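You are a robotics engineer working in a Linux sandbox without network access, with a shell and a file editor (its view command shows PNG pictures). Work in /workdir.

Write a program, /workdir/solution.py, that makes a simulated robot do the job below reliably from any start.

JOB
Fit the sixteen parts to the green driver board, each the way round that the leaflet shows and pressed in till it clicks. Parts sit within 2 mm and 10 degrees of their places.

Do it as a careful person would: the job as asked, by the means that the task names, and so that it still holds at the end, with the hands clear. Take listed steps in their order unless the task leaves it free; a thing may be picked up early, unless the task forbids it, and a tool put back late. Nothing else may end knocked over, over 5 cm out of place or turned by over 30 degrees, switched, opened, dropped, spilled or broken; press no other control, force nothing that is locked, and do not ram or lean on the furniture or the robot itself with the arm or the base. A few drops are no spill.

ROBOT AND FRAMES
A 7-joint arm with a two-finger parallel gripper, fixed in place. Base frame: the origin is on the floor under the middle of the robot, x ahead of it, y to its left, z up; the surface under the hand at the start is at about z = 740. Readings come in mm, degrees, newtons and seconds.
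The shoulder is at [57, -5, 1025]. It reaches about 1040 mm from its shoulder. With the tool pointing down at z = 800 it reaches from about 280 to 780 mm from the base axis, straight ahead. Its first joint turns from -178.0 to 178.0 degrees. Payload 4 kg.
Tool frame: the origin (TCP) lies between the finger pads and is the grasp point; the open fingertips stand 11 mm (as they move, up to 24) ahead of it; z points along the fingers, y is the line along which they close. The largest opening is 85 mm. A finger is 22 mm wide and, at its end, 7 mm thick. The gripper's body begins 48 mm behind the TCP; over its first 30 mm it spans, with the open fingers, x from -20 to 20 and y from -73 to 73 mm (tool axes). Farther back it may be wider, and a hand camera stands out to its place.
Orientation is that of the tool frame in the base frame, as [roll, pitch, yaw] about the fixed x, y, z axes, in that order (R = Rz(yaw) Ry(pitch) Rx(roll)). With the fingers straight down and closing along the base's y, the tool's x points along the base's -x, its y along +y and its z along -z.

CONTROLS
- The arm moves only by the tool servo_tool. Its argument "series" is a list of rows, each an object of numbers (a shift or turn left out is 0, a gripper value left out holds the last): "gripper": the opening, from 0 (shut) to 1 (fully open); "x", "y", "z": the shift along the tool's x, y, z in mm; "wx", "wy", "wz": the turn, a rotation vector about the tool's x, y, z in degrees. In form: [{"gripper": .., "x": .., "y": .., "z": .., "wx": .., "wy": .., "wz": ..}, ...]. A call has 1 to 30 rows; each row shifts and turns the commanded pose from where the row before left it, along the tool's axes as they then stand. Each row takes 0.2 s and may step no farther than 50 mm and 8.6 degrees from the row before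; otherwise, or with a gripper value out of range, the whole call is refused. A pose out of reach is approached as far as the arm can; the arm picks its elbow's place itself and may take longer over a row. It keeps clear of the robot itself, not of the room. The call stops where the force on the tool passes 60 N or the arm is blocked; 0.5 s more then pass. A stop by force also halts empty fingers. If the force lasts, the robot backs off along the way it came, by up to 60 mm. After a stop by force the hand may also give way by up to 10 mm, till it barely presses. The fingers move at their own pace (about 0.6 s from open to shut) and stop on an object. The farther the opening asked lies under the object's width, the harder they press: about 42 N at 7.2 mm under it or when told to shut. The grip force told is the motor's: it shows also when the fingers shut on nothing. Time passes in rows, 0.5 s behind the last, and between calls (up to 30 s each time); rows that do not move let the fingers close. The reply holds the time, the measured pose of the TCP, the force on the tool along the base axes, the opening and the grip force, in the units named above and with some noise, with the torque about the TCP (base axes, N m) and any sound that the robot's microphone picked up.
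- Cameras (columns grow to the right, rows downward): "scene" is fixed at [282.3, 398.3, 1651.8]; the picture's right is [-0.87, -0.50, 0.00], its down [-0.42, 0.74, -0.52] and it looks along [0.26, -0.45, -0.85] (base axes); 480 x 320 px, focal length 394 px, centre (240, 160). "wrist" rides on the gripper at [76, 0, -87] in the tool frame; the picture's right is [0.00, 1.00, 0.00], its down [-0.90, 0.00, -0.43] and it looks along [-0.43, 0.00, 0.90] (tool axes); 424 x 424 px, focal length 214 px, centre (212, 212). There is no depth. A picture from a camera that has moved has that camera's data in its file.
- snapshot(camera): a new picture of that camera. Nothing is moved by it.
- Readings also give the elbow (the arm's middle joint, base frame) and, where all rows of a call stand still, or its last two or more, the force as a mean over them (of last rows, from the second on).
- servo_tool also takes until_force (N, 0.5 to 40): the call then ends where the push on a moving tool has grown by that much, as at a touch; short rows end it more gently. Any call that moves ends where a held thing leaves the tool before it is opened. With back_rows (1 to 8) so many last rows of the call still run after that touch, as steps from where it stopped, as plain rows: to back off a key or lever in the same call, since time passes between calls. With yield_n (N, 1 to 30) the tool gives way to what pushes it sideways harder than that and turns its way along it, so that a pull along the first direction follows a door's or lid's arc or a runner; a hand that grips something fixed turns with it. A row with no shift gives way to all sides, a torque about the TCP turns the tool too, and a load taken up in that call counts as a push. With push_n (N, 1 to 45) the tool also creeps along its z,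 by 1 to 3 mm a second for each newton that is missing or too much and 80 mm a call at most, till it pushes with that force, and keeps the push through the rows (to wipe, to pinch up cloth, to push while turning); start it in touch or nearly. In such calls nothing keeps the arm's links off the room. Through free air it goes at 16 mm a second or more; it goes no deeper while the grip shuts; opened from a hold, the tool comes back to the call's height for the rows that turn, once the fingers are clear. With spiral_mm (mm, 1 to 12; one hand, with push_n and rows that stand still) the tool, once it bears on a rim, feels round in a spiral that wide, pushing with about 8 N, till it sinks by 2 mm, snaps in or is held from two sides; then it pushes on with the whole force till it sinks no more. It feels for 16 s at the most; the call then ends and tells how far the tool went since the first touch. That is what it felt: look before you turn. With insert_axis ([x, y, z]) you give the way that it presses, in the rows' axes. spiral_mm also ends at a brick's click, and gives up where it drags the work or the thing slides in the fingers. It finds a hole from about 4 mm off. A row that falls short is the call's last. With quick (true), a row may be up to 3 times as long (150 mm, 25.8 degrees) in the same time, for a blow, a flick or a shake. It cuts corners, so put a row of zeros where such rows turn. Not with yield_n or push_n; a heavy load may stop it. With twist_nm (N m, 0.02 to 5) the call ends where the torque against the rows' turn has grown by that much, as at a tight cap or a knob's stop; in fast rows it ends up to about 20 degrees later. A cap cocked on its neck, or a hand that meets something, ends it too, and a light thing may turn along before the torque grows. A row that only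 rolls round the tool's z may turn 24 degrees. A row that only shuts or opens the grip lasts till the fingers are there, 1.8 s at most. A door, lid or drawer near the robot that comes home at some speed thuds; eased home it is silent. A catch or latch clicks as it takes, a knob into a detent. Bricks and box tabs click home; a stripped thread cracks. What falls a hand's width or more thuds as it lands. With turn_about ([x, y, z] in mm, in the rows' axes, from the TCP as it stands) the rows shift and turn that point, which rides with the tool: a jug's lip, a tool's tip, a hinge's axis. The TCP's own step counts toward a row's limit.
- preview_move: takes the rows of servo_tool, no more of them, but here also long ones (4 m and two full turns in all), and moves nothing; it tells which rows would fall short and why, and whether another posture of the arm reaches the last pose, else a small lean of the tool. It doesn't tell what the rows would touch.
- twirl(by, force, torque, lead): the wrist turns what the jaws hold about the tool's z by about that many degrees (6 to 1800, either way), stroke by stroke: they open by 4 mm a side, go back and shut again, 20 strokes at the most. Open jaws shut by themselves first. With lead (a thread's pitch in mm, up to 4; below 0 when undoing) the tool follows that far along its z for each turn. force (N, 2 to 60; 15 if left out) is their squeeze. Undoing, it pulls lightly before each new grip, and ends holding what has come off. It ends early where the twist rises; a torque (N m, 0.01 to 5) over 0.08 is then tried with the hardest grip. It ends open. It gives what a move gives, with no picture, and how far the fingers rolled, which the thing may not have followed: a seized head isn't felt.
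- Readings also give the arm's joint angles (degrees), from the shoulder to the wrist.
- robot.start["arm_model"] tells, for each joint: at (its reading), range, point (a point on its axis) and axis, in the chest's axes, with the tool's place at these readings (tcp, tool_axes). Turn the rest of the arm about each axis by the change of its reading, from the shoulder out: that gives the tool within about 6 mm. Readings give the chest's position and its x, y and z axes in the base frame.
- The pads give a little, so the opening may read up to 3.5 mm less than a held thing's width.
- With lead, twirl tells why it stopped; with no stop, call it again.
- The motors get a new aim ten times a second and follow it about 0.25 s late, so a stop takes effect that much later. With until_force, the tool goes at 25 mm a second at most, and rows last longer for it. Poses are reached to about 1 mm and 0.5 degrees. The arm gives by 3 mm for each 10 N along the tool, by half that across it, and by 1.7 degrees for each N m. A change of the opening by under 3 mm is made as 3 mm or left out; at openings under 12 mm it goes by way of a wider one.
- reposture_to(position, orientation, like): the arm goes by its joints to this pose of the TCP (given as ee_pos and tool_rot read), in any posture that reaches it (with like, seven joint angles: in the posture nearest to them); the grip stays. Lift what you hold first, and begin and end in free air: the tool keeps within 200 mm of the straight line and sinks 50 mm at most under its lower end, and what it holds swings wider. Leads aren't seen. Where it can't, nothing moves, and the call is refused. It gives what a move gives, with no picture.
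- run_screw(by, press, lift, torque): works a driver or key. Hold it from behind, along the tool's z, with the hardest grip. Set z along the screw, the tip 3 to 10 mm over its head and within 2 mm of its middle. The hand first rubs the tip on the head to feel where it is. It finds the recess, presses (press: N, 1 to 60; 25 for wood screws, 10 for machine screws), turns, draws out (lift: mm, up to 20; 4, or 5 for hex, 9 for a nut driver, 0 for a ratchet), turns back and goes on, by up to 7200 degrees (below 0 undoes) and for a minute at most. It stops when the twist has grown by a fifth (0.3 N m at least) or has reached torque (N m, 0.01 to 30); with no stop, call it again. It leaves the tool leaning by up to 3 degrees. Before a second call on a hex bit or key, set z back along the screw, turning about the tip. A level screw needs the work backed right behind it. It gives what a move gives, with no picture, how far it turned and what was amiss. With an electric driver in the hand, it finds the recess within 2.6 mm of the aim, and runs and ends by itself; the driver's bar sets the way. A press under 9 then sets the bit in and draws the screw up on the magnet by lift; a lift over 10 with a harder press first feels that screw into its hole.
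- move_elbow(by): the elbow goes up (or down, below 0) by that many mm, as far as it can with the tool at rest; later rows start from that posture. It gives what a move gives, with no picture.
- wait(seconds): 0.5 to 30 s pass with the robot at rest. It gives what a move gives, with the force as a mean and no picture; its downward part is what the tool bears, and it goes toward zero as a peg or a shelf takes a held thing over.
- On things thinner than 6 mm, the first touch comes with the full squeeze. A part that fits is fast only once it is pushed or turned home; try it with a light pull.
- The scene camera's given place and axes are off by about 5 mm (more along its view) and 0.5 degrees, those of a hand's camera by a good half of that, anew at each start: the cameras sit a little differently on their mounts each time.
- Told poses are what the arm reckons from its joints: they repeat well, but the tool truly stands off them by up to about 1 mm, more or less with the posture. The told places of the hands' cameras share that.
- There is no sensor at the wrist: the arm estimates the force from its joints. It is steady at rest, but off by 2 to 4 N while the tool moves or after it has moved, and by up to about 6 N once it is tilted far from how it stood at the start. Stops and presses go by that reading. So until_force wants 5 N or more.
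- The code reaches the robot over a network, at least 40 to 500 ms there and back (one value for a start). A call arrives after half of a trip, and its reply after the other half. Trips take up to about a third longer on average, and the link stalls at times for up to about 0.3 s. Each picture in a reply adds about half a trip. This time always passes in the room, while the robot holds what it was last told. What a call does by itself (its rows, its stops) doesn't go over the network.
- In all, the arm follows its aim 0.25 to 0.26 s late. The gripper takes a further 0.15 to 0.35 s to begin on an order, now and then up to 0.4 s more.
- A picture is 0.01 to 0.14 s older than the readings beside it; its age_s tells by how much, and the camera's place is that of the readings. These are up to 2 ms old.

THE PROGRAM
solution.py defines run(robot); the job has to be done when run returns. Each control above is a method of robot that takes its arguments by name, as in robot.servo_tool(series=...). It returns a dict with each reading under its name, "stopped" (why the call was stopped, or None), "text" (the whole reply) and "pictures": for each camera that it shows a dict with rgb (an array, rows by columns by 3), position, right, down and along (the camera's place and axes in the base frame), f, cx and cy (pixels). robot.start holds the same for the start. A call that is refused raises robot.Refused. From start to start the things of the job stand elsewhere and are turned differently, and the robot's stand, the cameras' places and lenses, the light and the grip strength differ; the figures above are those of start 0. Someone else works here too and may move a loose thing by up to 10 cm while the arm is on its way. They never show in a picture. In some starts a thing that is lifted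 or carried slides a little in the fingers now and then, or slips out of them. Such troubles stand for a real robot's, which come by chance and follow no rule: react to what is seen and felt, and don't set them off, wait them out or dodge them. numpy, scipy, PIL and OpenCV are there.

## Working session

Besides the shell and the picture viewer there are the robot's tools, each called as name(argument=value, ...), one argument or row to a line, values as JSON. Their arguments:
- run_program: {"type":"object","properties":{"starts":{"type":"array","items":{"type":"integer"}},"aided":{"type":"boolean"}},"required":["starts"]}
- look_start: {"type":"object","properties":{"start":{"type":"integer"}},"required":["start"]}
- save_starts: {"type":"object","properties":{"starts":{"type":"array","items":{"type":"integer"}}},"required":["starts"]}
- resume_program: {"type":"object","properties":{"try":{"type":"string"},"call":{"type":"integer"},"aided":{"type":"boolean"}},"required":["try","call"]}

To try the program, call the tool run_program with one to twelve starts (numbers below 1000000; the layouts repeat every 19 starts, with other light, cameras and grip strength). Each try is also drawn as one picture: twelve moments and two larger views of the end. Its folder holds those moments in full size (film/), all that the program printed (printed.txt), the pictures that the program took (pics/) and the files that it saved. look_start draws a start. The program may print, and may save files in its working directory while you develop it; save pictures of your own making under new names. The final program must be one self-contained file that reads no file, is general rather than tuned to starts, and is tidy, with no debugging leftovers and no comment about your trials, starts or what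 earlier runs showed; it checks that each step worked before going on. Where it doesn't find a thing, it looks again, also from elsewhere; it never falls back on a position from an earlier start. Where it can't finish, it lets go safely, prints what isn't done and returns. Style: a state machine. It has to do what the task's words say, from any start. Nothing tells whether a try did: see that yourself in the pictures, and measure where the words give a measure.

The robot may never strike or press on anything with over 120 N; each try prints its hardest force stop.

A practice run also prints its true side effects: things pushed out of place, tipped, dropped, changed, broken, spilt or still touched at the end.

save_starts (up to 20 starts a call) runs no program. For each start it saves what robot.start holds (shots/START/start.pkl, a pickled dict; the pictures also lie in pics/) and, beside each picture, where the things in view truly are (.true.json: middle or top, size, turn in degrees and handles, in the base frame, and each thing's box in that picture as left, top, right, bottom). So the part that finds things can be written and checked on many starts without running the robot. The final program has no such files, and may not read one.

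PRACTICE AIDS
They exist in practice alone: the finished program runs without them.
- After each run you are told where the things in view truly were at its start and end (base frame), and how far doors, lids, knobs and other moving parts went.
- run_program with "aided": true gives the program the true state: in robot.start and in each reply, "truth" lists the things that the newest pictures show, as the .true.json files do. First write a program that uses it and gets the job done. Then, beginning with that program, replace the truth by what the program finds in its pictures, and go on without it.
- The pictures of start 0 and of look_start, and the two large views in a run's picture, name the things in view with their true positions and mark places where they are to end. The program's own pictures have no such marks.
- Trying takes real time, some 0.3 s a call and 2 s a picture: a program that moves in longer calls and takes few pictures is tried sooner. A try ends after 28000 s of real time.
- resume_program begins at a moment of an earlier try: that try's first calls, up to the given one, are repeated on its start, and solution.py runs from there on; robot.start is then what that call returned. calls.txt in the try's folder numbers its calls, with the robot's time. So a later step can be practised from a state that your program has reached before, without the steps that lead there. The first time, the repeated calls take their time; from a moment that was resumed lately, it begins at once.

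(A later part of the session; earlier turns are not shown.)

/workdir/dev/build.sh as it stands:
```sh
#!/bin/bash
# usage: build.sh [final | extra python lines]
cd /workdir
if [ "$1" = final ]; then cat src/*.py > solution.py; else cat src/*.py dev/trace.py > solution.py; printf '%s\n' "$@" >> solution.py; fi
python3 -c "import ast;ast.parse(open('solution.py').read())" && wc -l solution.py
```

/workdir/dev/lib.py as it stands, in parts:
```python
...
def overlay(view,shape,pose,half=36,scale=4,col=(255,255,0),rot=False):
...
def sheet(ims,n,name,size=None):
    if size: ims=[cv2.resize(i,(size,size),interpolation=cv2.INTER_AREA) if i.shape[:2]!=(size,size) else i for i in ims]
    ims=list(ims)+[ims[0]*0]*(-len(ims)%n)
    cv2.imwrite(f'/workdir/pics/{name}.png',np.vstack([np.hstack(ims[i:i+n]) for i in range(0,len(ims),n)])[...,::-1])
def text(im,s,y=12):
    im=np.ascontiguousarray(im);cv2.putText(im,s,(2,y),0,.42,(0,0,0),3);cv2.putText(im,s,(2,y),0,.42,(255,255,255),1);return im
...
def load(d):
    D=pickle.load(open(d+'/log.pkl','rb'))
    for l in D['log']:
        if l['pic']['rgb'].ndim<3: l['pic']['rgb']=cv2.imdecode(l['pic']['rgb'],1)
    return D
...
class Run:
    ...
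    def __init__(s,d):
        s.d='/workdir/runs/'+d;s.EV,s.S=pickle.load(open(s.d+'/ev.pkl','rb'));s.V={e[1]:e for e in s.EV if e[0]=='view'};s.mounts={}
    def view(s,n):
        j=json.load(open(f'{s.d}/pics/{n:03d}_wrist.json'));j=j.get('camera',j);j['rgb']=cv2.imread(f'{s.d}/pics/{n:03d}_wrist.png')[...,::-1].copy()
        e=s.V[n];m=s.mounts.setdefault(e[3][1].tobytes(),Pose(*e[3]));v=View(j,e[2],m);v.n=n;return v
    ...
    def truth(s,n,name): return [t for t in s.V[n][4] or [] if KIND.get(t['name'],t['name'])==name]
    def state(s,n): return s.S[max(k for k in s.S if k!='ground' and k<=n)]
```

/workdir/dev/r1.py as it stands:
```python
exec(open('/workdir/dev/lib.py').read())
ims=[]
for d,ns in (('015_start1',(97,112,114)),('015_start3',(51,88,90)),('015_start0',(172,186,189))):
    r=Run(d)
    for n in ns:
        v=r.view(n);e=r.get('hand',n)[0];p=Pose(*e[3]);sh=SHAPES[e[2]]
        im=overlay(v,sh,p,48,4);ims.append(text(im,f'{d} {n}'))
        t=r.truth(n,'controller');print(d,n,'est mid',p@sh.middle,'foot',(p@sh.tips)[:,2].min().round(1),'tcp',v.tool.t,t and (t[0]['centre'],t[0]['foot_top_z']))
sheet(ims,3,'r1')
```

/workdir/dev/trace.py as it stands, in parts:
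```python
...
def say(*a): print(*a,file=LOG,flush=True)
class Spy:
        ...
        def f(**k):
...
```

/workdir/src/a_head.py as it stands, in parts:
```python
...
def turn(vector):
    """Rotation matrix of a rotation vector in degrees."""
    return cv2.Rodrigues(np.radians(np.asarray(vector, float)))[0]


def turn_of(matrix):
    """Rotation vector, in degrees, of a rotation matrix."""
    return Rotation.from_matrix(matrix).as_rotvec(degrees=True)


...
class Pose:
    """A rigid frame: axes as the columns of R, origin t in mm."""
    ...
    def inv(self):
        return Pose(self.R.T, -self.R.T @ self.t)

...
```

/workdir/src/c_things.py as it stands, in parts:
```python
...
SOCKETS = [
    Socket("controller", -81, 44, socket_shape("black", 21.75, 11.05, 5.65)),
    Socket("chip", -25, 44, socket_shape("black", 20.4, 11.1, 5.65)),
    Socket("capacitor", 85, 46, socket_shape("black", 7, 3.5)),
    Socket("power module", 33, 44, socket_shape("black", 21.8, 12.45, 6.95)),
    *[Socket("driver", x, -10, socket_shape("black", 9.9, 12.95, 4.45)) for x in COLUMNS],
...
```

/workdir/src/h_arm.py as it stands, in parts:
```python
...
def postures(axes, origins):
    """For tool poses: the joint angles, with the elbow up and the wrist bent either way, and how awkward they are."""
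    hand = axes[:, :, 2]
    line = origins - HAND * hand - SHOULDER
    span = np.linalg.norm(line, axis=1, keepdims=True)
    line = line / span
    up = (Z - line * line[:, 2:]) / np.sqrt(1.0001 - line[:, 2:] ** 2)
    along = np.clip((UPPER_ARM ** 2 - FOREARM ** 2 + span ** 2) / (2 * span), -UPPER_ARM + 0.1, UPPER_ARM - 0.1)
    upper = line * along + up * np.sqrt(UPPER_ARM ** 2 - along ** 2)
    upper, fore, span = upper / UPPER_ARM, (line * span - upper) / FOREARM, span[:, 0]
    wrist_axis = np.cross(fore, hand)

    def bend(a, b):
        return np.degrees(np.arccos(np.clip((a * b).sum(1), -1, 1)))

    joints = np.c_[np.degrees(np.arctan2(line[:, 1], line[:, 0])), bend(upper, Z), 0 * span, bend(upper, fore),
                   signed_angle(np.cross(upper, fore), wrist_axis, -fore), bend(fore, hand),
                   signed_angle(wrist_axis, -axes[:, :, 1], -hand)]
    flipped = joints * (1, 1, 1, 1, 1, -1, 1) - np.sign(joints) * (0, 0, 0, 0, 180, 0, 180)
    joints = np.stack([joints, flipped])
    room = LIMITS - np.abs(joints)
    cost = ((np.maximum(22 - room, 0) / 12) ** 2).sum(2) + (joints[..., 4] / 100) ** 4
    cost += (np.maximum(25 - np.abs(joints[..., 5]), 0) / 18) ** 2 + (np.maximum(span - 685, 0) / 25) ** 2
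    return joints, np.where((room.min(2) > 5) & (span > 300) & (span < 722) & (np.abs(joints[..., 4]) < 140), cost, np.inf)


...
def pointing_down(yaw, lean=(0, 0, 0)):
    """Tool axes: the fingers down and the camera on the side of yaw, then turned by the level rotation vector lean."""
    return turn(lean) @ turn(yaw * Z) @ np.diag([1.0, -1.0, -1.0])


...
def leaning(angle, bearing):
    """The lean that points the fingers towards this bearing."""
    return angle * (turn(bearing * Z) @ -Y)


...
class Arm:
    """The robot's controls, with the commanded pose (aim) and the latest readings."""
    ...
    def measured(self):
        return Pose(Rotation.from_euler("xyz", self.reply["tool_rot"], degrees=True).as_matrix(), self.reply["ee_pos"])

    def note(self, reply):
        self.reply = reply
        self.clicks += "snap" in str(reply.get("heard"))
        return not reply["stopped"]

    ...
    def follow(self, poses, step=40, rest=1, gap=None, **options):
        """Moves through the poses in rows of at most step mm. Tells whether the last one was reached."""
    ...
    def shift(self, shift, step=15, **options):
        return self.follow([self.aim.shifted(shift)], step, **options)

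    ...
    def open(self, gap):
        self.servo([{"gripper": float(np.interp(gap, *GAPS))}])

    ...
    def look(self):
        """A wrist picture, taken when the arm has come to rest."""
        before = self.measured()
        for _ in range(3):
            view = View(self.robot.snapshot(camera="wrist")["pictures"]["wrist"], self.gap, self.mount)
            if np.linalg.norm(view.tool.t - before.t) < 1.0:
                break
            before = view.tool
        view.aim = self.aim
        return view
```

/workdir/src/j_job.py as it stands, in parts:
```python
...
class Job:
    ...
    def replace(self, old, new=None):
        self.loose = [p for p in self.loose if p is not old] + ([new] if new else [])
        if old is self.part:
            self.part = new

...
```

```bash
cd /workdir && ls runs/015_start1/pics | grep png | tr '\n' ' ' | cut -c1-700; echo; python3 -c "
import pickle
EV,S=pickle.load(open('runs/015_start1/ev.pkl','rb'))
print([e[1] for e in EV if e[0]=='view'][:45])"; cat runs/015_start1/pics/004_wrist.json
```

```text
000_scene.png 000_wrist.png 004_wrist.png 007_wrist.png 009_wrist.png 012_wrist.png 014_wrist.png 017_wrist.png 019_wrist.png 022_wrist.png 024_wrist.png 027_wrist.png 028_wrist.png 030_wrist.png 033_wrist.png 036_wrist.png 039_wrist.png 043_wrist.png 046_wrist.png 048_wrist.png 052_wrist.png 056_wrist.png 059_wrist.png 062_wrist.png 070_wrist.png 073_wrist.png 075_wrist.png 077_wrist.png 080_wrist.png 082_wrist.png 084_wrist.png 087_wrist.png 089_wrist.png 091_wrist.png 095_wrist.png 104_wrist.png 106_wrist.png 108_wrist.png 115_wrist.png 123_wrist.png 125_wrist.png 127_wrist.png 130_wrist.png 131_wrist.png 133_wrist.png 135_wrist.png 136_wrist.png 138_wrist.png 139_wrist.png 142_wrist.png 

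[3, 5, 7, 9, 11, 13, 15, 17, 19, 22, 24, 26, 28, 30, 33, 35, 37, 39, 42, 44, 46, 53, 55, 57, 59, 61, 63, 65, 67, 69, 71, 74, 81, 83, 85, 90, 97, 99, 101, 104, 106, 109, 112, 114, 116]
{"position": [549.6, -329.0, 998.5], "right": [-0.0009, -1.0, -0.0003], "down": [-0.9017, 0.0007, 0.4324], "along": [-0.4324, 0.0006, -0.9017], "f": 214.4, "cx": 212.0, "cy": 212.0, "age_s": 0.02}
```

```bash
cd /workdir && python3 - <<'E'
p='dev/lib.py';s=open(p).read()
s=s.replace("s.mounts={}\n","s.mounts={}\n        s.F=dict(zip([int(l.split()[0]) for l in open(s.d+'/calls.txt') if l.strip().endswith('snapshot')],sorted(glob.glob(s.d+'/pics/*_wrist.png'),key=lambda f:int(f.split('/')[-1].split('_')[0]))[1:]))\n")
s=s.replace("json.load(open(f'{s.d}/pics/{n:03d}_wrist.json'))","json.load(open(s.F[n][:-3]+'json'))").replace("cv2.imread(f'{s.d}/pics/{n:03d}_wrist.png')","cv2.imread(s.F[n])")
open(p,'w').write(s)
E
python3 dev/r1.py
```

```text
015_start1 97 est mid [414.87 345.33 779.83] foot 772.3 tcp [414.29 346.79 801.15] ([415.0, 345.0, 779.0], [772.0, 786.0])
015_start1 112 est mid [557.57  56.66 782.44] foot 775.4 tcp [557.34  58.26 802.88] ([558.0, 56.0, 781.0], [773.0, 789.0])
015_start1 114 est mid [557.85  56.15 780.49] foot 773.5 tcp [557.59  58.   800.9 ] ([558.0, 55.0, 779.0], [771.0, 787.0])
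015_start3 51 est mid [766.4  168.58 786.19] foot 779.1 tcp [765.37 165.02 810.22] ([767.0, 169.0, 788.0], [781.0, 795.0])
015_start3 88 est mid [724.13  -9.48 781.6 ] foot 774.6 tcp [723.05  -9.13 804.15] ([724.0, -10.0, 781.0], [773.0, 788.0])
015_start3 90 est mid [723.78  -9.64 779.26] foot 772.1 tcp [723.11  -9.23 802.13] ([724.0, -10.0, 779.0], [771.0, 786.0])
015_start0 172 est mid [ 435.11 -175.69  809.09] foot 800.2 tcp [ 435.01 -173.68  830.68] ([434.0, -177.0, 808.0], [799.0, 818.0])
015_start0 186 est mid [ 434.57 -175.93  782.71] foot 775.7 tcp [ 433.81 -175.93  804.7 ] ([434.0, -177.0, 782.0], [775.0, 789.0])
015_start0 189 est mid [ 433.81 -175.59  776.11] foot 769.1 tcp [ 433.31 -175.43  798.41] ([433.0, -176.0, 776.0], [768.0, 783.0])
```

View /workdir/pics/r1.png

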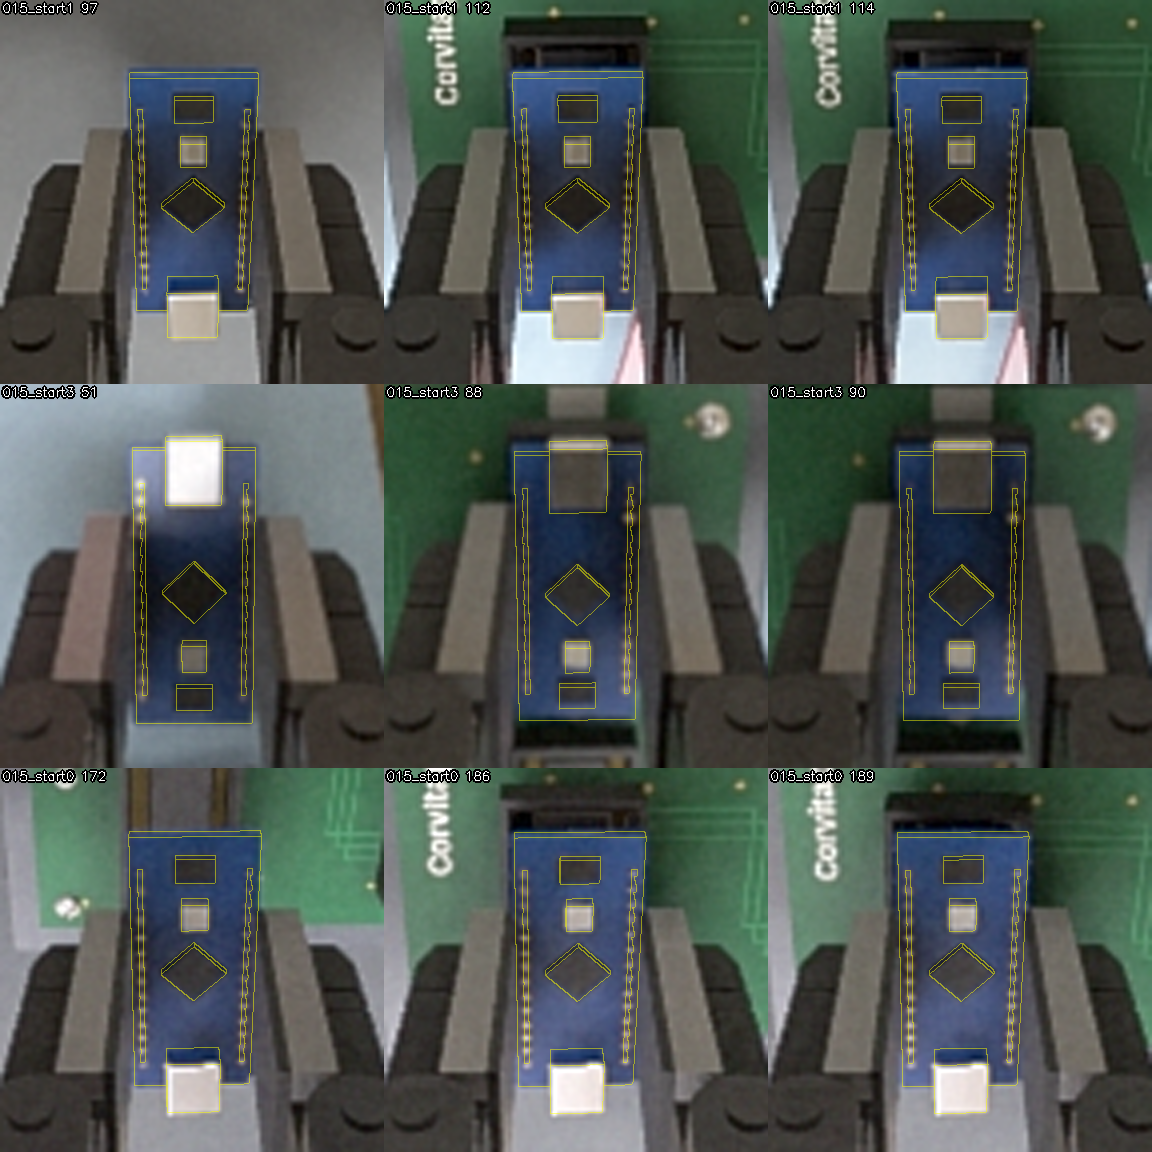

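```bash
cd /workdir && cat > dev/r2.py <<'E'
exec(open('/workdir/dev/lib.py').read())
import re
for d in ('015_start1','015_start3'):
    r=Run(d);L=open(r.d+'/x.txt').read().split('\n');B=Pose(*r.state(50)['board'])@SOCKETS[0].mouth;print(d)
    for i,l in enumerate(L):
        if 'WEIGH' in l: print(' new grasp')
        if l.endswith('INSERT '):
            n0=int(l.split()[0][1:]);e=[e for e in r.EV if e[0]=='offset' and e[1]>n0][0];tool=Pose(*e[6]);t=r.truth(e[1],'controller')
            tip=B.inv()@(tool@(0,0,27.));print('  ',e[1],'tip',tip,'est',e[3][1],turn_of(e[3][0]),'true',t and (B.inv()@np.array(t[0]['centre']),t[0]['foot_top_z']),'TOUCH' if 'TOUCH' in L[i+1] else '')
E
python3 dev/r2.py
```

```text
015_start1
 new grasp
   61 tip [ 1.02 -0.35  0.51] est [ 1.17  0.26 -0.28] [ 0.67 -0.53 -0.61] true (array([-0.58, -0.55,  6.18]), [771.0, 786.0]) TOUCH
   67 tip [ 1.18 -0.22  0.64] est [ 1.16  0.01 -0.17] [-0.23 -0.44  0.04] true (array([-0.58, -0.55,  6.18]), [772.0, 786.0]) TOUCH
 new grasp
   114 tip [-0.4  -0.22  1.09] est [-0.37 -0.19  0.32] [0.13 0.17 0.24] true (array([-2.54, -0.19,  6.18]), [771.0, 787.0]) TOUCH
   127 tip [-0.51  0.02  0.98] est [-0.59 -0.26  0.33] [-0.14 -0.26  0.04] true (array([-2.54, -0.19,  6.18]), [771.0, 787.0]) TOUCH
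   138 tip [ 1.12 -0.16  0.79] est [ 0.85 -0.25  0.16] [ 0.21 -0.15  0.01] true (array([-1.56, -0.37,  6.18]), [771.0, 787.0]) TOUCH
   153 tip [-0.78 -1.43  1.93] est [-0.57 -1.3   1.58] [-0.19 -0.37  0.22] true (array([-2.72, -1.17,  7.19]), [772.0, 788.0]) TOUCH
   161 tip [-0.44 -0.24  0.81] est [-0.57 -0.23  0.18] [-0.71  0.16 -0.29] true (array([-2.54, -0.19,  6.18]), [771.0, 787.0]) TOUCH
   170 tip [-1.28 -0.08  1.38] est [-1.35 -0.12  0.52] [-0.26 -0.47  0.19] true (array([-3.53, -0.  ,  6.19]), [771.0, 787.0]) TOUCH
   178 tip [ 1.67 -0.19  1.1 ] est [ 1.41 -0.2   0.36] [ 0.22 -0.34  0.13] true (array([-0.58, -0.55,  6.18]), [771.0, 787.0]) TOUCH
   188 tip [ 0.02 -0.15  0.8 ] est [ 0.11 -0.19  0.4 ] [ 0.26 -0.39  0.14] true (array([-2.54, -0.19,  6.18]), [771.0, 787.0]) TOUCH
 new grasp
   232 tip [-0.6  -0.38  3.61] est [ 0.47 -0.44  2.31] [-0.36  0.48  0.27] true (array([-2.54, -0.19,  6.18]), [771.0, 787.0]) TOUCH
   249 tip [-1.52 -0.46  4.03] est [-1.56 -0.51  1.44] [-0.23 -0.42 -0.1 ] true (array([-3.71, -0.99,  6.19]), [771.0, 787.0]) TOUCH
   265 tip [-0.32 -0.18  3.31] est [ 0.18 -0.31  1.38] [-0.25 -0.25 -0.17] true (array([-2.54, -0.19,  6.18]), [771.0, 787.0]) TOUCH
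   282 tip [-0.17 -0.29  3.39] est [-0.09 -0.37  1.07] [-0.35  0.02 -0.16] true (array([-2.54, -0.19,  6.18]), [771.0, 787.0]) TOUCH
   301 tip [0.3  0.46 3.11] est [ 0.09 -0.2   0.55] [-0.37 -0.46  0.09] true (array([-1.38,  0.62,  6.18]), [771.0, 786.0]) TOUCH
   316 tip [-1.15  0.7   3.84] est [-0.78 -0.09  1.87] [ 0.11  0.26 -0.23] true (array([-3.53, -0.  ,  6.19]), [771.0, 787.0]) TOUCH
   327 tip [1.09 0.58 3.14] est [ 1.55 -0.26  1.72] [-0.49  0.61  0.05] true (array([-1.38,  0.62,  6.18]), [771.0, 787.0]) TOUCH
   342 tip [0.05 0.66 3.54] est [ 0.26 -0.23  1.19] [-0.12  0.28 -0.04] true (array([-1.38,  0.62,  6.18]), [771.0, 787.0]) TOUCH
015_start3
 new grasp
 new grasp
   90 tip [-5.08 -0.11  2.65] est [-0.   -0.24 -0.12] [ 0.65 -0.07 -0.19] true (array([-1.62,  0.18,  6.16]), [771.0, 786.0]) TOUCH
   104 tip [-4.78  0.34  2.93] est [ 0.05 -0.25  0.1 ] [ 0.41  0.33 -0.09] true (array([-1.62,  0.18,  6.16]), [772.0, 787.0]) TOUCH
   118 tip [-5.01  0.15  3.49] est [-0.15 -0.42  0.74] [-0.34  0.3  -0.08] true (array([-1.62,  0.18,  7.16]), [772.0, 787.0]) TOUCH
   132 tip [-4.9   0.46  2.98] est [-0.11 -0.26 -0.37] [-0.49  0.22 -0.36] true (array([-1.62,  0.18,  6.16]), [772.0, 786.0]) TOUCH
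   146 tip [-4.92  0.28  2.66] est [-1.68 -0.64  0.08] [-1.8   3.91  0.01] true (array([-1.62,  0.18,  6.16]), [771.0, 786.0]) TOUCH
   154 tip [-4.07  0.33  2.62] est [ 0.64 -0.11  0.23] [0.65 0.36 0.22] true (array([-0.62,  0.21,  6.16]), [771.0, 786.0]) TOUCH
   168 tip [-5.6   0.48  2.98] est [-0.72 -0.4   0.35] [-0.58 -0.03 -0.29] true (array([-2.61,  0.14,  6.16]), [772.0, 787.0]) TOUCH
   184 tip [-5.21  0.5   2.61] est [-0.39 -0.22  0.03] [-0.04  0.4  -0.11] true (array([-1.62,  0.18,  6.16]), [772.0, 786.0]) TOUCH
 new grasp
   227 tip [-1.25  0.57  0.68] est [-0.31 -0.18  0.21] [ 0.15 -0.03  0.1 ] true (array([-1.62,  0.18,  6.16]), [771.0, 787.0]) TOUCH
   241 tip [1.12 0.85 0.59] est [ 1.75 -0.08  0.04] [ 1.27 -3.26 -0.29] true (array([0.38, 0.24, 6.16]), [771.0, 787.0]) TOUCH
   253 tip [-1.57  0.63  0.33] est [-1.12 -0.08  0.15] [-0.39  0.69  0.15] true (array([-2.65,  1.14,  6.15]), [771.0, 787.0]) TOUCH
   269 tip [-1.03  0.37  0.25] est [ 0.02  0.31 -0.03] [ 1.03  0.26 -0.56] true (array([-1.62,  0.18,  6.16]), [771.0, 787.0]) 
   283 tip [-1.18  0.23  0.3 ] est [0.08 0.11 0.33] [0.15 0.84 0.01] true (array([-1.62,  0.18,  6.16]), [771.0, 787.0]) TOUCH
   295 tip [0.69 0.07 0.41] est [ 1.71 -0.03 -0.37] [ 0.59 -2.06 -0.29] true (array([-0.62,  0.21,  6.16]), [771.0, 787.0]) 
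   310 tip [-1.98 -0.7   0.35] est [-0.94 -1.    0.23] [ 0.05  0.97 -0.2 ] true (array([-2.58, -0.86,  6.16]), [771.0, 786.0]) TOUCH
   316 tip [-1.65  0.53  0.47] est [-0.75 -0.16  0.57] [-0.62 -1.6   0.02] true (array([-2.61,  0.14,  6.16]), [772.0, 787.0]) TOUCH
```

```bash
cd /workdir && ls runs | tr '\n' ' '; for f in runs/01[0-3]*/x.txt; do echo $f; grep -n -i -A14 "controller" $f | cut -c1-200 | head -24; done 2>/dev/null | head -120
```

```text
002_start1 003_start0 004_start0 005_start0 006_start0 007_start22 007_start24 008_start19 008_start20 008_start21 008_start23 008_start25 008_start26 008_start27 008_start28 008_start29 009_start30 009_start31 009_start32 009_start33 009_start34 009_start35 009_start36 009_start37 010_start0 011_start0 012_start0 012_start1 012_start7 013_start0 013_start7 014_start0 014_start1 014_start3 015_start0 015_start1 015_start3 016_start1 017_start1 018_start1 019_start0 019_start1 runs/010_start0/x.txt
runs/011_start0/x.txt
runs/012_start0/x.txt
runs/012_start1/x.txt
runs/012_start7/x.txt
runs/013_start0/x.txt
runs/013_start7/x.txt
```

```bash
cd /workdir && wc -l runs/01[0-3]*/x.txt; cat runs/013_start7/x.txt | cut -c1-210 | head -70; ls dev/x*.py
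```

```text
     1 runs/010_start0/x.txt
   251 runs/011_start0/x.txt
   165 runs/012_start0/x.txt
   154 runs/012_start1/x.txt
   151 runs/012_start7/x.txt
   108 runs/013_start0/x.txt
    85 runs/013_start7/x.txt
   915 total
ctrl ('controlle', [663.0, 280.0, 762.0], -65.0, 0, [755.0, 769.0]) -> [498.1  95.3 766. ]
lean 0
  shut t17.0 [663.4 279.1 783.4] off [-0.1  0.1  0. ] 0.2 F [-1.3 -0.6  1.2] gap 18.4 38.6  
in hand [(array([-0.9,  0.6,  7.9]), 0)]
in hand [(array([-0. , -0.1,  8. ]), 0)]
  spiral t36.2 [495.2  95.3 796.8] off [-2.9  0.  -5.6] 1.6 F [ 0.2 -1.1  2.6] gap 18.4 39.0 stopped in row 10: it sank and bears again, or is held from two sides; the commanded pose is now the measured one {'t
  depth 2.424638996785802 dt 9.700000000000003
  after t37.2 [495.2  95.4 796.7] off [ 0.   0.1 -0.1] 0.0 F [ 0.3 -1.3  2.5] gap 18.4 38.9  
[('driver bo', [590.0, 88.0, 761.0], 24.0, 0, [749.0, 773.0]), ('controlle', [496.0, 94.0, 778.0], 24.0, 1, [770.0, 785.0])]
  press 12 [-1.9 -1.6 11.1] depth 1.3000000000000682 None None
  press 17 [-3.3  0.  16.5] depth -1.6999999999999318 snap None
  up40 t49.5 [498.2  95.6 831.8] off [-0.5 -0.7 -7.8] 0.3 F [-1.1 -1.7 -0.1] gap 0.0 29.5  
[('driver bo', [590.0, 88.0, 761.0], 24.0, 0, [749.0, 773.0]), ('controlle', [497.0, 95.0, 774.0], 24.0, 0, [766.0, 781.0])]
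power ('power mod', [743.0, -79.0, 759.0], 3.0, 0, [749.0, 769.0]) -> [602.3 141.6 766. ]
lean 0
  shut t59.9 [743.5 -82.1 780.2] off [ 0.5 -3.1  2.9] 0.2 F [ 0.  -4.3  6.4] gap 20.8 38.8  
in hand [(array([-0.6, -0. ,  7. ]), 1)]
in hand [(array([ 0.5, -0.2,  7.9]), 2)]
  spiral t76.6 [600.4 140.6 800.2] off [-1.9 -1.  -2.1] 2.0 F [-0.3 -2.1  2.1] gap 20.8 38.9 stopped in row 10: it sank and bears again, or is held from two sides; the commanded pose is now the measured one {'t
  depth 5.911095306034099 dt 10.599999999999994
  after t77.5 [600.4 140.6 800.2] off [0. 0. 0.] 0.1 F [-0.2 -2.4  1.4] gap 20.8 38.6  
[('driver bo', [590.0, 88.0, 761.0], 24.0, 0, [749.0, 773.0]), ('power mod', [601.0, 141.0, 780.0], 24.0, 2, [769.0, 790.0])]
  press 12 [ 0.4 -0.8 11. ] depth 4.100000000000023 None None
  press 17 [-1.5 -1.2 16.1] depth 4.100000000000023 None None
  press 22 [-6.3 -2.6 22. ] depth 1.5 snap None
  up40 t92.4 [602.6 142.  835.2] off [ -0.5  -0.1 -13.3] 0.5 F [-0.8  0.7 -0.1] gap 0.0 31.3  
[('driver bo', [590.0, 88.0, 761.0], 24.0, 0, [749.0, 773.0]), ('power mod', [602.0, 141.0, 777.0], 24.0, 0, [766.0, 787.0])]
drv ('motor dri', [782.0, 207.0, 759.0], -126.0, 0, [749.0, 770.0]) -> [512.8  42.7 766. ]
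lean 15
  shut t103.4 [776.8 210.5 779.3] off [-0.2 -0.1 -0.2] 0.3 F [-0.6  0.1  1. ] gap 15.6 39.1  
in hand [(array([-0. ,  1.3, 10.6]), 3)]
in hand [(array([ 0.5, -0.2, 11.4]), 3)]
  spiral t126.3 [512.5  36.1 799.5] off [-2.8 -0.9 -5. ] 1.5 F [ 0.2 -1.2  4.3] gap 15.6 39.0 stopped in row 10: it sank and bears again, or is held from two sides; the commanded pose is now the measured one {'
  depth 3.000481639953591 dt 9.099999999999994
  after t127.2 [512.5  36.1 799.5] off [0. 0. 0.] 0.0 F [ 1.  -1.7  3.4] gap 15.6 39.0  
[('driver bo', [590.0, 88.0, 761.0], 24.0, 0, [749.0, 773.0]), ('motor dri', [512.0, 42.0, 778.0], 22.0, 0, [768.0, 789.0])]
  press 12 [-0.9  0.1 14.1] depth 1.7999999999999545 None None
  press 17 [-1.1  0.4 17.6] depth 1.5 None None
  press 22 [-3.5 -1.1 22.7] depth 0.6000000000000227 snap None
  up40 t142.7 [513.5  43.2 841.5] off [ 0.  -0.1 -9.6] 0.1 F [-0.9  0.2  0.5] gap 0.0 31.0  
[('driver bo', [590.0, 88.0, 761.0], 24.0, 0, [749.0, 773.0]), ('motor dri', [512.0, 42.0, 777.0], 23.0, 0, [767.0, 788.0])]
drv ('motor dri', [620.0, 408.0, 759.0], -53.0, 0, [749.0, 770.0]) -> [549.3  58.9 766. ]
lean 0
  shut t155.7 [622.6 405.8 780.2] off [ 2.6 -2.2  2.7] 0.2 F [ 1.  -3.8  4.7] gap 15.6 39.3  
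in hand [(array([ 0.7, -0.2,  9.4]), 6)]
in hand [(array([ 0.5, -0.9, 10.2]), 5)]
  spiral t178.3 [547.8  59.7 797.6] off [-1.5  0.8 -4.9] 0.8 F [-1.3 -3.3  1.6] gap 15.6 38.7 stopped in row 10: it sank and bears again, or is held from two sides; the commanded pose is now the measured one {'
  depth 3.1445771581752524 dt 13.0
  after t179.3 [547.8  59.7 797.6] off [0. 0. 0.] 0.0 F [-2.2 -4.1  2. ] gap 15.6 38.4  
[('driver bo', [590.0, 88.0, 761.0], 24.0, 0, [749.0, 773.0]), ('motor dri', [549.0, 58.0, 778.0], 24.0, 0, [768.0, 789.0])]
  press 12 [-2.8 -0.9 12. ] depth 2.7000000000000455 None None
  press 17 [-4.3  0.1 17.3] depth 1.5 snap None
  up40 t191.5 [549.2  59.2 842.6] off [-0.4 -0.6 -9.4] 0.2 F [-1.   0.1  0.9] gap 0.0 31.8  
[('driver bo', [590.0, 88.0, 761.0], 24.0, 0, [749.0, 773.0]), ('motor dri', [549.0, 58.0, 777.0], 24.0, 0, [767.0, 788.0])]
plug ('terminal ', [570.0, 328.0, 765.0], -123.0, 0, [755.0, 775.0]) -> [530.7   2.5 766. ]
lean 0
  shut t207.4 [569.8 328.1 787.9] off [-0.2  0.1 -0.1] 0.1 F [-1.8  0.1 -0.3] gap 16.0 38.5  
in hand [(array([-0.4, -1.2, 10.1]), 0)]
in hand [(array([ 1. , -1.8, 10.6]), 0)]
  spiral t231.3 [527.9   1.1 798.9] off [-3.2 -0.4 -8.1] 2.8 F [-0.7 -0.7  1.4] gap 16.0 39.2 stopped in row 10: it sank and bears again, or is held from two sides; the commanded pose is now the measured one {'
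  depth -0.04234613105381868 dt 10.600000000000023
  after t232.3 [528.    1.1 798.9] off [0.1 0.  0. ] 0.1 F [-1.4 -0.6  1.6] gap 16.0 38.8  
[('driver bo', [590.0, 88.0, 761.0], 24.0, 0, [749.0, 773.0]), ('terminal ', [530.0, 1.0, 776.0], 24.0, 1, [766.0, 787.0])]
plug ('terminal ', [473.0, 300.0, 750.0], -107.0, 0, [740.0, 760.0]) -> [567.2  18.7 766. ]
lean 0
  shut t249.0 [473.2 299.9 772.9] off [ 0.2 -0.1 -0.1] 0.3 F [-2.1 -1.3  1.6] gap 16.0 38.8  
in hand [(array([-0.2, -1.5, 10.2]), 0)]
in hand [(array([ 0.4, -1.9,  8.2]), 0)]
  spiral t271.1 [564.9  19.2 800.5] off [-2.7  1.5 -6.5] 3.6 F [-1.3  2.2  2.3] gap 16.0 39.1 stopped in row 10: it sank and bears again, or is held from two sides; the commanded pose is now the measured one {'
  depth 1.5474942626951815 dt 9.600000000000023
dev/x1.py
dev/x2.py
dev/x3.py
dev/x_pos.py
dev/xa.py
```

```bash
cd /workdir && cat > dev/r3.py <<'E'
exec(open('/workdir/dev/lib.py').read())
r=Run('015_start0');B=Pose(*r.state(50)['board'])@SOCKETS[0].mouth;ims=[]
for n in (95,97,102,111,129,):
    t=r.truth(n,'controller')[0];b=r.truth(n,'driver board')[0];print(n,B.inv()@np.array(t['centre']),t['foot_top_z'],t['tilt'],t['yaw'],b['centre'],b['yaw'],b['foot_top_z'])
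for n in sorted(r.V):
    if n in (102,111,129) or 147<n<166:
        v=r.view(n);ims.append(text(overlay(v,SOCKETS[0].shape,B,44,4),str(n)))
sheet(ims,3,'r1')
E
python3 dev/r3.py; grep -n "ctrl" -A16 runs/012_start1/x.txt | cut -c1-200 | head -40
```

```text
95 [-3.68 -0.06 12.32] [775.0, 794.0] 6 59.0 [515.0, -128.0, 761.0] 59.0 [749.0, 773.0]
97 [-3.69 -0.09  5.32] [769.0, 788.0] 6 60.0 [515.0, -128.0, 761.0] 59.0 [749.0, 773.0]
102 [-2.32 -0.44  4.32] [767.0, 787.0] 8 60.0 [515.0, -128.0, 761.0] 59.0 [749.0, 773.0]
111 [-2.32 -0.44  4.32] [767.0, 787.0] 7 60.0 [515.0, -128.0, 761.0] 59.0 [749.0, 773.0]
129 [-2.32 -0.44  3.32] [767.0, 786.0] 7 60.0 [515.0, -128.0, 761.0] 59.0 [749.0, 773.0]
1:ctrl ('controlle', [756.0, 77.0, 756.0], 86.0, 0, [749.0, 763.0]) -> [556.7  58.6 766. ]
2-lean 0
3-  shut t18.6 [755.9  77.8 777.5] off [-0.2 -0.3  0.1] 0.1 F [-1.  -0.9  1.7] gap 18.5 37.6  
4-in hand [(array([-1. , -0.2,  6.9]), 0)]
5-in hand [(array([-1.4,  0.2,  7.1]), 0)]
6-  STOP line t31.0 [557.6  58.3 800.5] off [ 0.9 -0.3 12.1] 0.1 F [2.6 1.3 1. ] gap 18.5 37.6 stopped in row 13: the force on the tool changed by as much as was asked; the commanded pose now lies on 
7-  touch t31.0 [557.6  58.3 800.5] off [0. 0. 0.] 0.0 F [2.6 1.3 1. ] gap 18.5 37.6 stopped in row 13: the force on the tool changed by as much as was asked; the commanded pose now lies on the row's 
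8-  depth 6.113442355538496
9-  hold t32.5 [557.6  58.3 800.5] off [0. 0. 0.] 0.0 F [1.9 1.2 0.5] gap 18.5 37.8  
10-  open t34.1 [556.8  58.4 800.5] off [-0.8  0.1  0. ] 0.0 F [1.5 0.5 0.1] gap 25.6 0.1  
11-  up30 t35.9 [556.9  58.3 830.5] off [ 0.1 -0.1  0. ] 0.1 F [-0.6  0.3 -1.2] gap 25.6 0.0  
12-[('driver bo', [586.0, 146.0, 761.0], 100.0, 0, [749.0, 773.0]), ('controlle', [558.0, 55.0, 779.0], 100.0, 15, [766.0, 792.0])]
13-  STOP line t43.5 [557.1  58.8 805.9] off [ 0.4  0.2 13.6] 0.2 F [ 0.9 -0.8  1.5] gap 0.0 28.1 stopped in row 8: the force on the tool changed by as much as was asked; the commanded pose now lies o
14-  press t43.5 [557.1  58.8 805.9] off [0. 0. 0.] 0.0 F [ 0.9 -0.8  1.5] gap 0.0 28.1 stopped in row 8: the force on the tool changed by as much as was asked; the commanded pose now lies on the row'
15-  depth 4.600000000000023
16-  STOP line t47.3 [556.9  58.7 805.3] off [-0.2 -0.1 14.4] 0.0 F [ 1.1 -0.3  0.5] gap 0.0 30.6 stopped in row 14: the force on the tool changed by as much as was asked; the commanded pose now lies 
17-  press t47.3 [556.9  58.7 805.3] off [0. 0. 0.] 0.0 F [ 1.1 -0.3  0.5] gap 0.0 30.6 stopped in row 14: the force on the tool changed by as much as was asked; the commanded pose now lies on the row
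```

View /workdir/pics/r1.png

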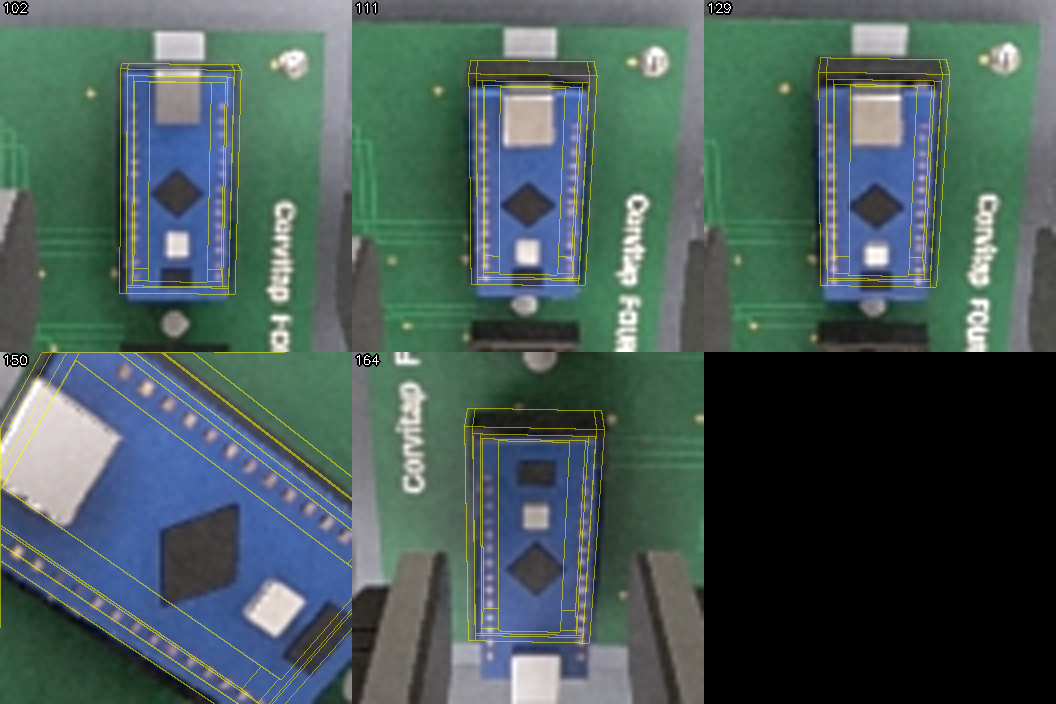

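```bash
cd /workdir && cat > dev/x_pos.py <<'E'
def run(robot):
    arm=Arm(robot)
    arm.note(robot.reposture_to(position=[501,-159,899],orientation=Rotation.from_matrix(pointing_down(-160,leaning(30,-20))).as_euler('xyz',degrees=True).tolist(),like=[-19.1,18.6,-2.2,126.3,41.6,7.,133.]));arm.aim=arm.measured();say(arm.reply['joint angles'])
    d=(arm.aim.R.T@(-75*Z)).tolist()
    for rows in ([dict(zip('xyz',d))],[{'z':50.}]*3+[{'z':300.}]*2,[{'wz':60.}]*6,[{'wz':-60.}]*6,[{'wy':-25.}]*6,[{'wz':8.}]*30):
        t=time.time();r=robot.preview_move(series=rows);say(round(time.time()-t,2),{k:v for k,v in r.items() if k!='pictures'})
    for i in range(6):
        t=time.time();say(arm.shift(-13*Z),arm.reply['joint angles'],arm.measured().t-arm.aim.t,round(time.time()-t,2))
    for i in range(8):
        t=time.time();say(arm.follow([Pose(turn(-45*Z)@arm.aim.R,arm.aim.t)]),arm.reply['joint angles'],arm.measured().t-arm.aim.t,arm.reply['stopped'],arm.reply['t'],round(time.time()-t,2))
    say(arm.reply['text'])
E
dev/build.sh "$(cat dev/x_pos.py)"
```

```text
2137 solution.py
```

run_program(
  starts=[3],
)

```text
start 3: the program ran to its end; ended at 38 s after 21 calls; force stops 0; side effects: none; picture: runs/020_start3/film.png
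truly, at the start (base frame, mm): driver board middle [642.0, 37.0, 761.0], turned 178.0 degrees; controller module middle [767.0, 169.0, 756.0], turned -102.0 degrees; pulse timer chip middle [851.0, 312.0, 745.0], turned 81.0 degrees; power module middle [769.0, -152.0, 764.0], turned -71.0 degrees; capacitor middle [623.0, -94.0, 763.0], turned -178.0 degrees; motor driver middle [693.0, 166.0, 759.0], turned 30.0 degrees; terminal plug middle [531.0, 160.0, 759.0], turned 72.0 degrees; motor driver middle [634.0, 413.0, 759.0], turned 157.0 degrees; terminal plug middle [516.0, 283.0, 759.0], turned 43.0 degrees; motor driver middle [494.0, 325.0, 750.0], turned -169.0 degrees; terminal plug middle [611.0, 355.0, 765.0], turned -173.0 degrees; motor driver middle [572.0, 332.0, 765.0], turned -165.0 degrees; terminal plug middle [574.0, 408.0, 757.0], turned 68.0 degrees; relay middle [721.0, -102.0, 771.0], turned 49.0 degrees; red fuse middle [685.0, -277.0, 751.0], turned -172.0 degrees; relay middle [751.0, -327.0, 746.0], turned -87.0 degrees
truly, at the end (base frame, mm): driver board middle [642.0, 37.0, 761.0], turned 178.0 degrees; controller module middle [767.0, 169.0, 756.0], turned -102.0 degrees; pulse timer chip middle [851.0, 312.0, 745.0], turned 81.0 degrees; power module middle [769.0, -152.0, 764.0], turned -71.0 degrees; capacitor middle [623.0, -94.0, 763.0], turned -178.0 degrees; motor driver middle [693.0, 166.0, 759.0], turned 30.0 degrees; terminal plug middle [531.0, 160.0, 759.0], turned 72.0 degrees; motor driver middle [634.0, 413.0, 759.0], turned 157.0 degrees; terminal plug middle [516.0, 283.0, 759.0], turned 43.0 degrees; motor driver middle [494.0, 325.0, 750.0], turned -169.0 degrees; terminal plug middle [611.0, 355.0,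 765.0], turned -173.0 degrees; motor driver middle [572.0, 332.0, 765.0], turned -165.0 degrees; terminal plug middle [574.0, 408.0, 757.0], turned 68.0 degrees; relay middle [721.0, -102.0, 771.0], turned 49.0 degrees; red fuse middle [685.0, -277.0, 751.0], turned -172.0 degrees; relay middle [751.0, -327.0, 746.0], turned -87.0 degrees
```

```bash
cd /workdir && cat runs/020_start3/x.txt | cut -c1-900
```

```text
[-39.5, 20.7, -24.9, 125.8, 63.7, 10.8, 157.5]
0.65 {'stopped': None, 'text': 'every row is in reach', 'every row is in reach': ''}
0.64 {'stopped': None, 'text': 'would fall short: row 5 (row 5: joint 7 at its end (1 is at the shoulder); short by 169.0 mm and 0.0 degrees; no clear posture reaches the last pose from here)', 'would fall short': 'row 5 (row 5: joint 7 at its end (1 is at the shoulder); short by 169.0 mm and 0.0 degrees; no clear posture reaches the last pose from here)'}
0.24 {'stopped': None, 'text': 'every row is in reach', 'every row is in reach': ''}
0.61 {'stopped': None, 'text': 'would fall short: row 1, 3, 4, 5, 6 (row 1: joint 7 at its end (1 is at the shoulder); short by 1.0 mm and 19.0 degrees; another posture of the arm reaches the last pose)', 'would fall short': 'row 1, 3, 4, 5, 6 (row 1: joint 7 at its end (1 is at the shoulder); short by 1.0 mm and 19.0 degrees; another posture of the arm reaches the last pose)'}
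0.5 {'stopped': None, 'text': 'would fall short: row 5, 6 (row 5: joint 2, 7 at its end (1 is at the shoulder); short by 2.0 mm and 23.0 degrees; no clear posture reaches the last pose from here; it does with the tool turned by [7.0, 12.0, -4.0] degrees about the base axes)', 'would fall short': 'row 5, 6 (row 5: joint 2, 7 at its end (1 is at the shoulder); short by 2.0 mm and 23.0 degrees; no clear posture reaches the last pose from here; it does with the tool turned by [7.0, 12.0, -4.0] degrees about the base axes)'}
0.22 {'stopped': None, 'text': 'every row is in reach', 'every row is in reach': ''}
True [-32.0, 21.3, -15.6, 127.0, 71.4, 6.7, 149.2] [-0.2 -0.1  0.2] 0.71
True [-17.2, 22.0, 3.3, 128.3, 76.9, -1.2, 142.6] [-0.3  0.1  0.6] 0.74
True [-5.5, 24.5, 18.4, 129.4, 68.7, -8.2, 149.7] [-0.1  0.2  0.5] 0.99
True [-0.7, 27.3, 25.2, 130.4, 62.5, -12.8, 155.2] [-0.6  0.5  0.7] 0.72
True [2.0, 30.2, 29.1, 131.1, 58.3, -16.6, 158.8] [-0.5 -0.1  0.6] 0.85
True [4.9, 33.4, 33.7, 131.7, 56.7, -20.9, 159.5] [-0.7 -0.9  1.3] 1.09
True [20.6, 37.7, 33.2, 120.1, 28.4, 13.6, 132.4] [-0.6 -0.3  0.7] None 23.9 1.22
True [20.2, 47.8, 35.6, 96.8, 4.8, 48.9, 113.8] [-0.4  0.5  0.4] None 25.9 1.4
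True [9.6, 57.9, 39.0, 73.9, -11.8, 79.2, 90.3] [ 0.  -0.2  0.6] None 27.8 1.41
True [-1.6, 62.6, 43.3, 64.7, -29.7, 95.2, 62.1] [-0.3 -0.6  0.3] None 29.8 1.62
True [-8.3, 60.1, 47.3, 75.0, -47.9, 94.3, 35.9] [-0.7 -0.6  0.7] None 31.7 1.43
True [-7.9, 53.7, 52.3, 97.6, -65.7, 82.7, 15.3] [-0.3 -0.1  0.3] None 33.7 1.51
True [2.1, 47.7, 59.3, 121.3, -87.5, 66.8, -4.6] [-1.2 -0.1  0.4] None 35.6 1.83
True [23.6, 45.5, 63.4, 132.6, -109.5, 41.1, -39.4] [-0.2  0.2  0.4] None 37.6 1.39
t: 37.6
ee_pos: [500.9, -158.5, 821.1]
tool_rot: [-159.3, 22.6, -156.1]
force: [1.7, -0.7, 1.4]
moment: [-0.04, 0.35, 0.2]
finger_gap: 85.1
grasp_force: 0.0
joint angles: [23.6, 45.5, 63.4, 132.6, -109.5, 41.1, -39.4]
elbow: [341.9, 112.9, 1315.9]
joints allow a turn about the tool's z of: [210.0, -230.0]
chest position: [0.1, 0.0, 1024.8]
chest axes: [[1.0, 0.0, 0.0], [0.0, 1.0, 0.0], [0.0, 0.0, 1.0]]
```

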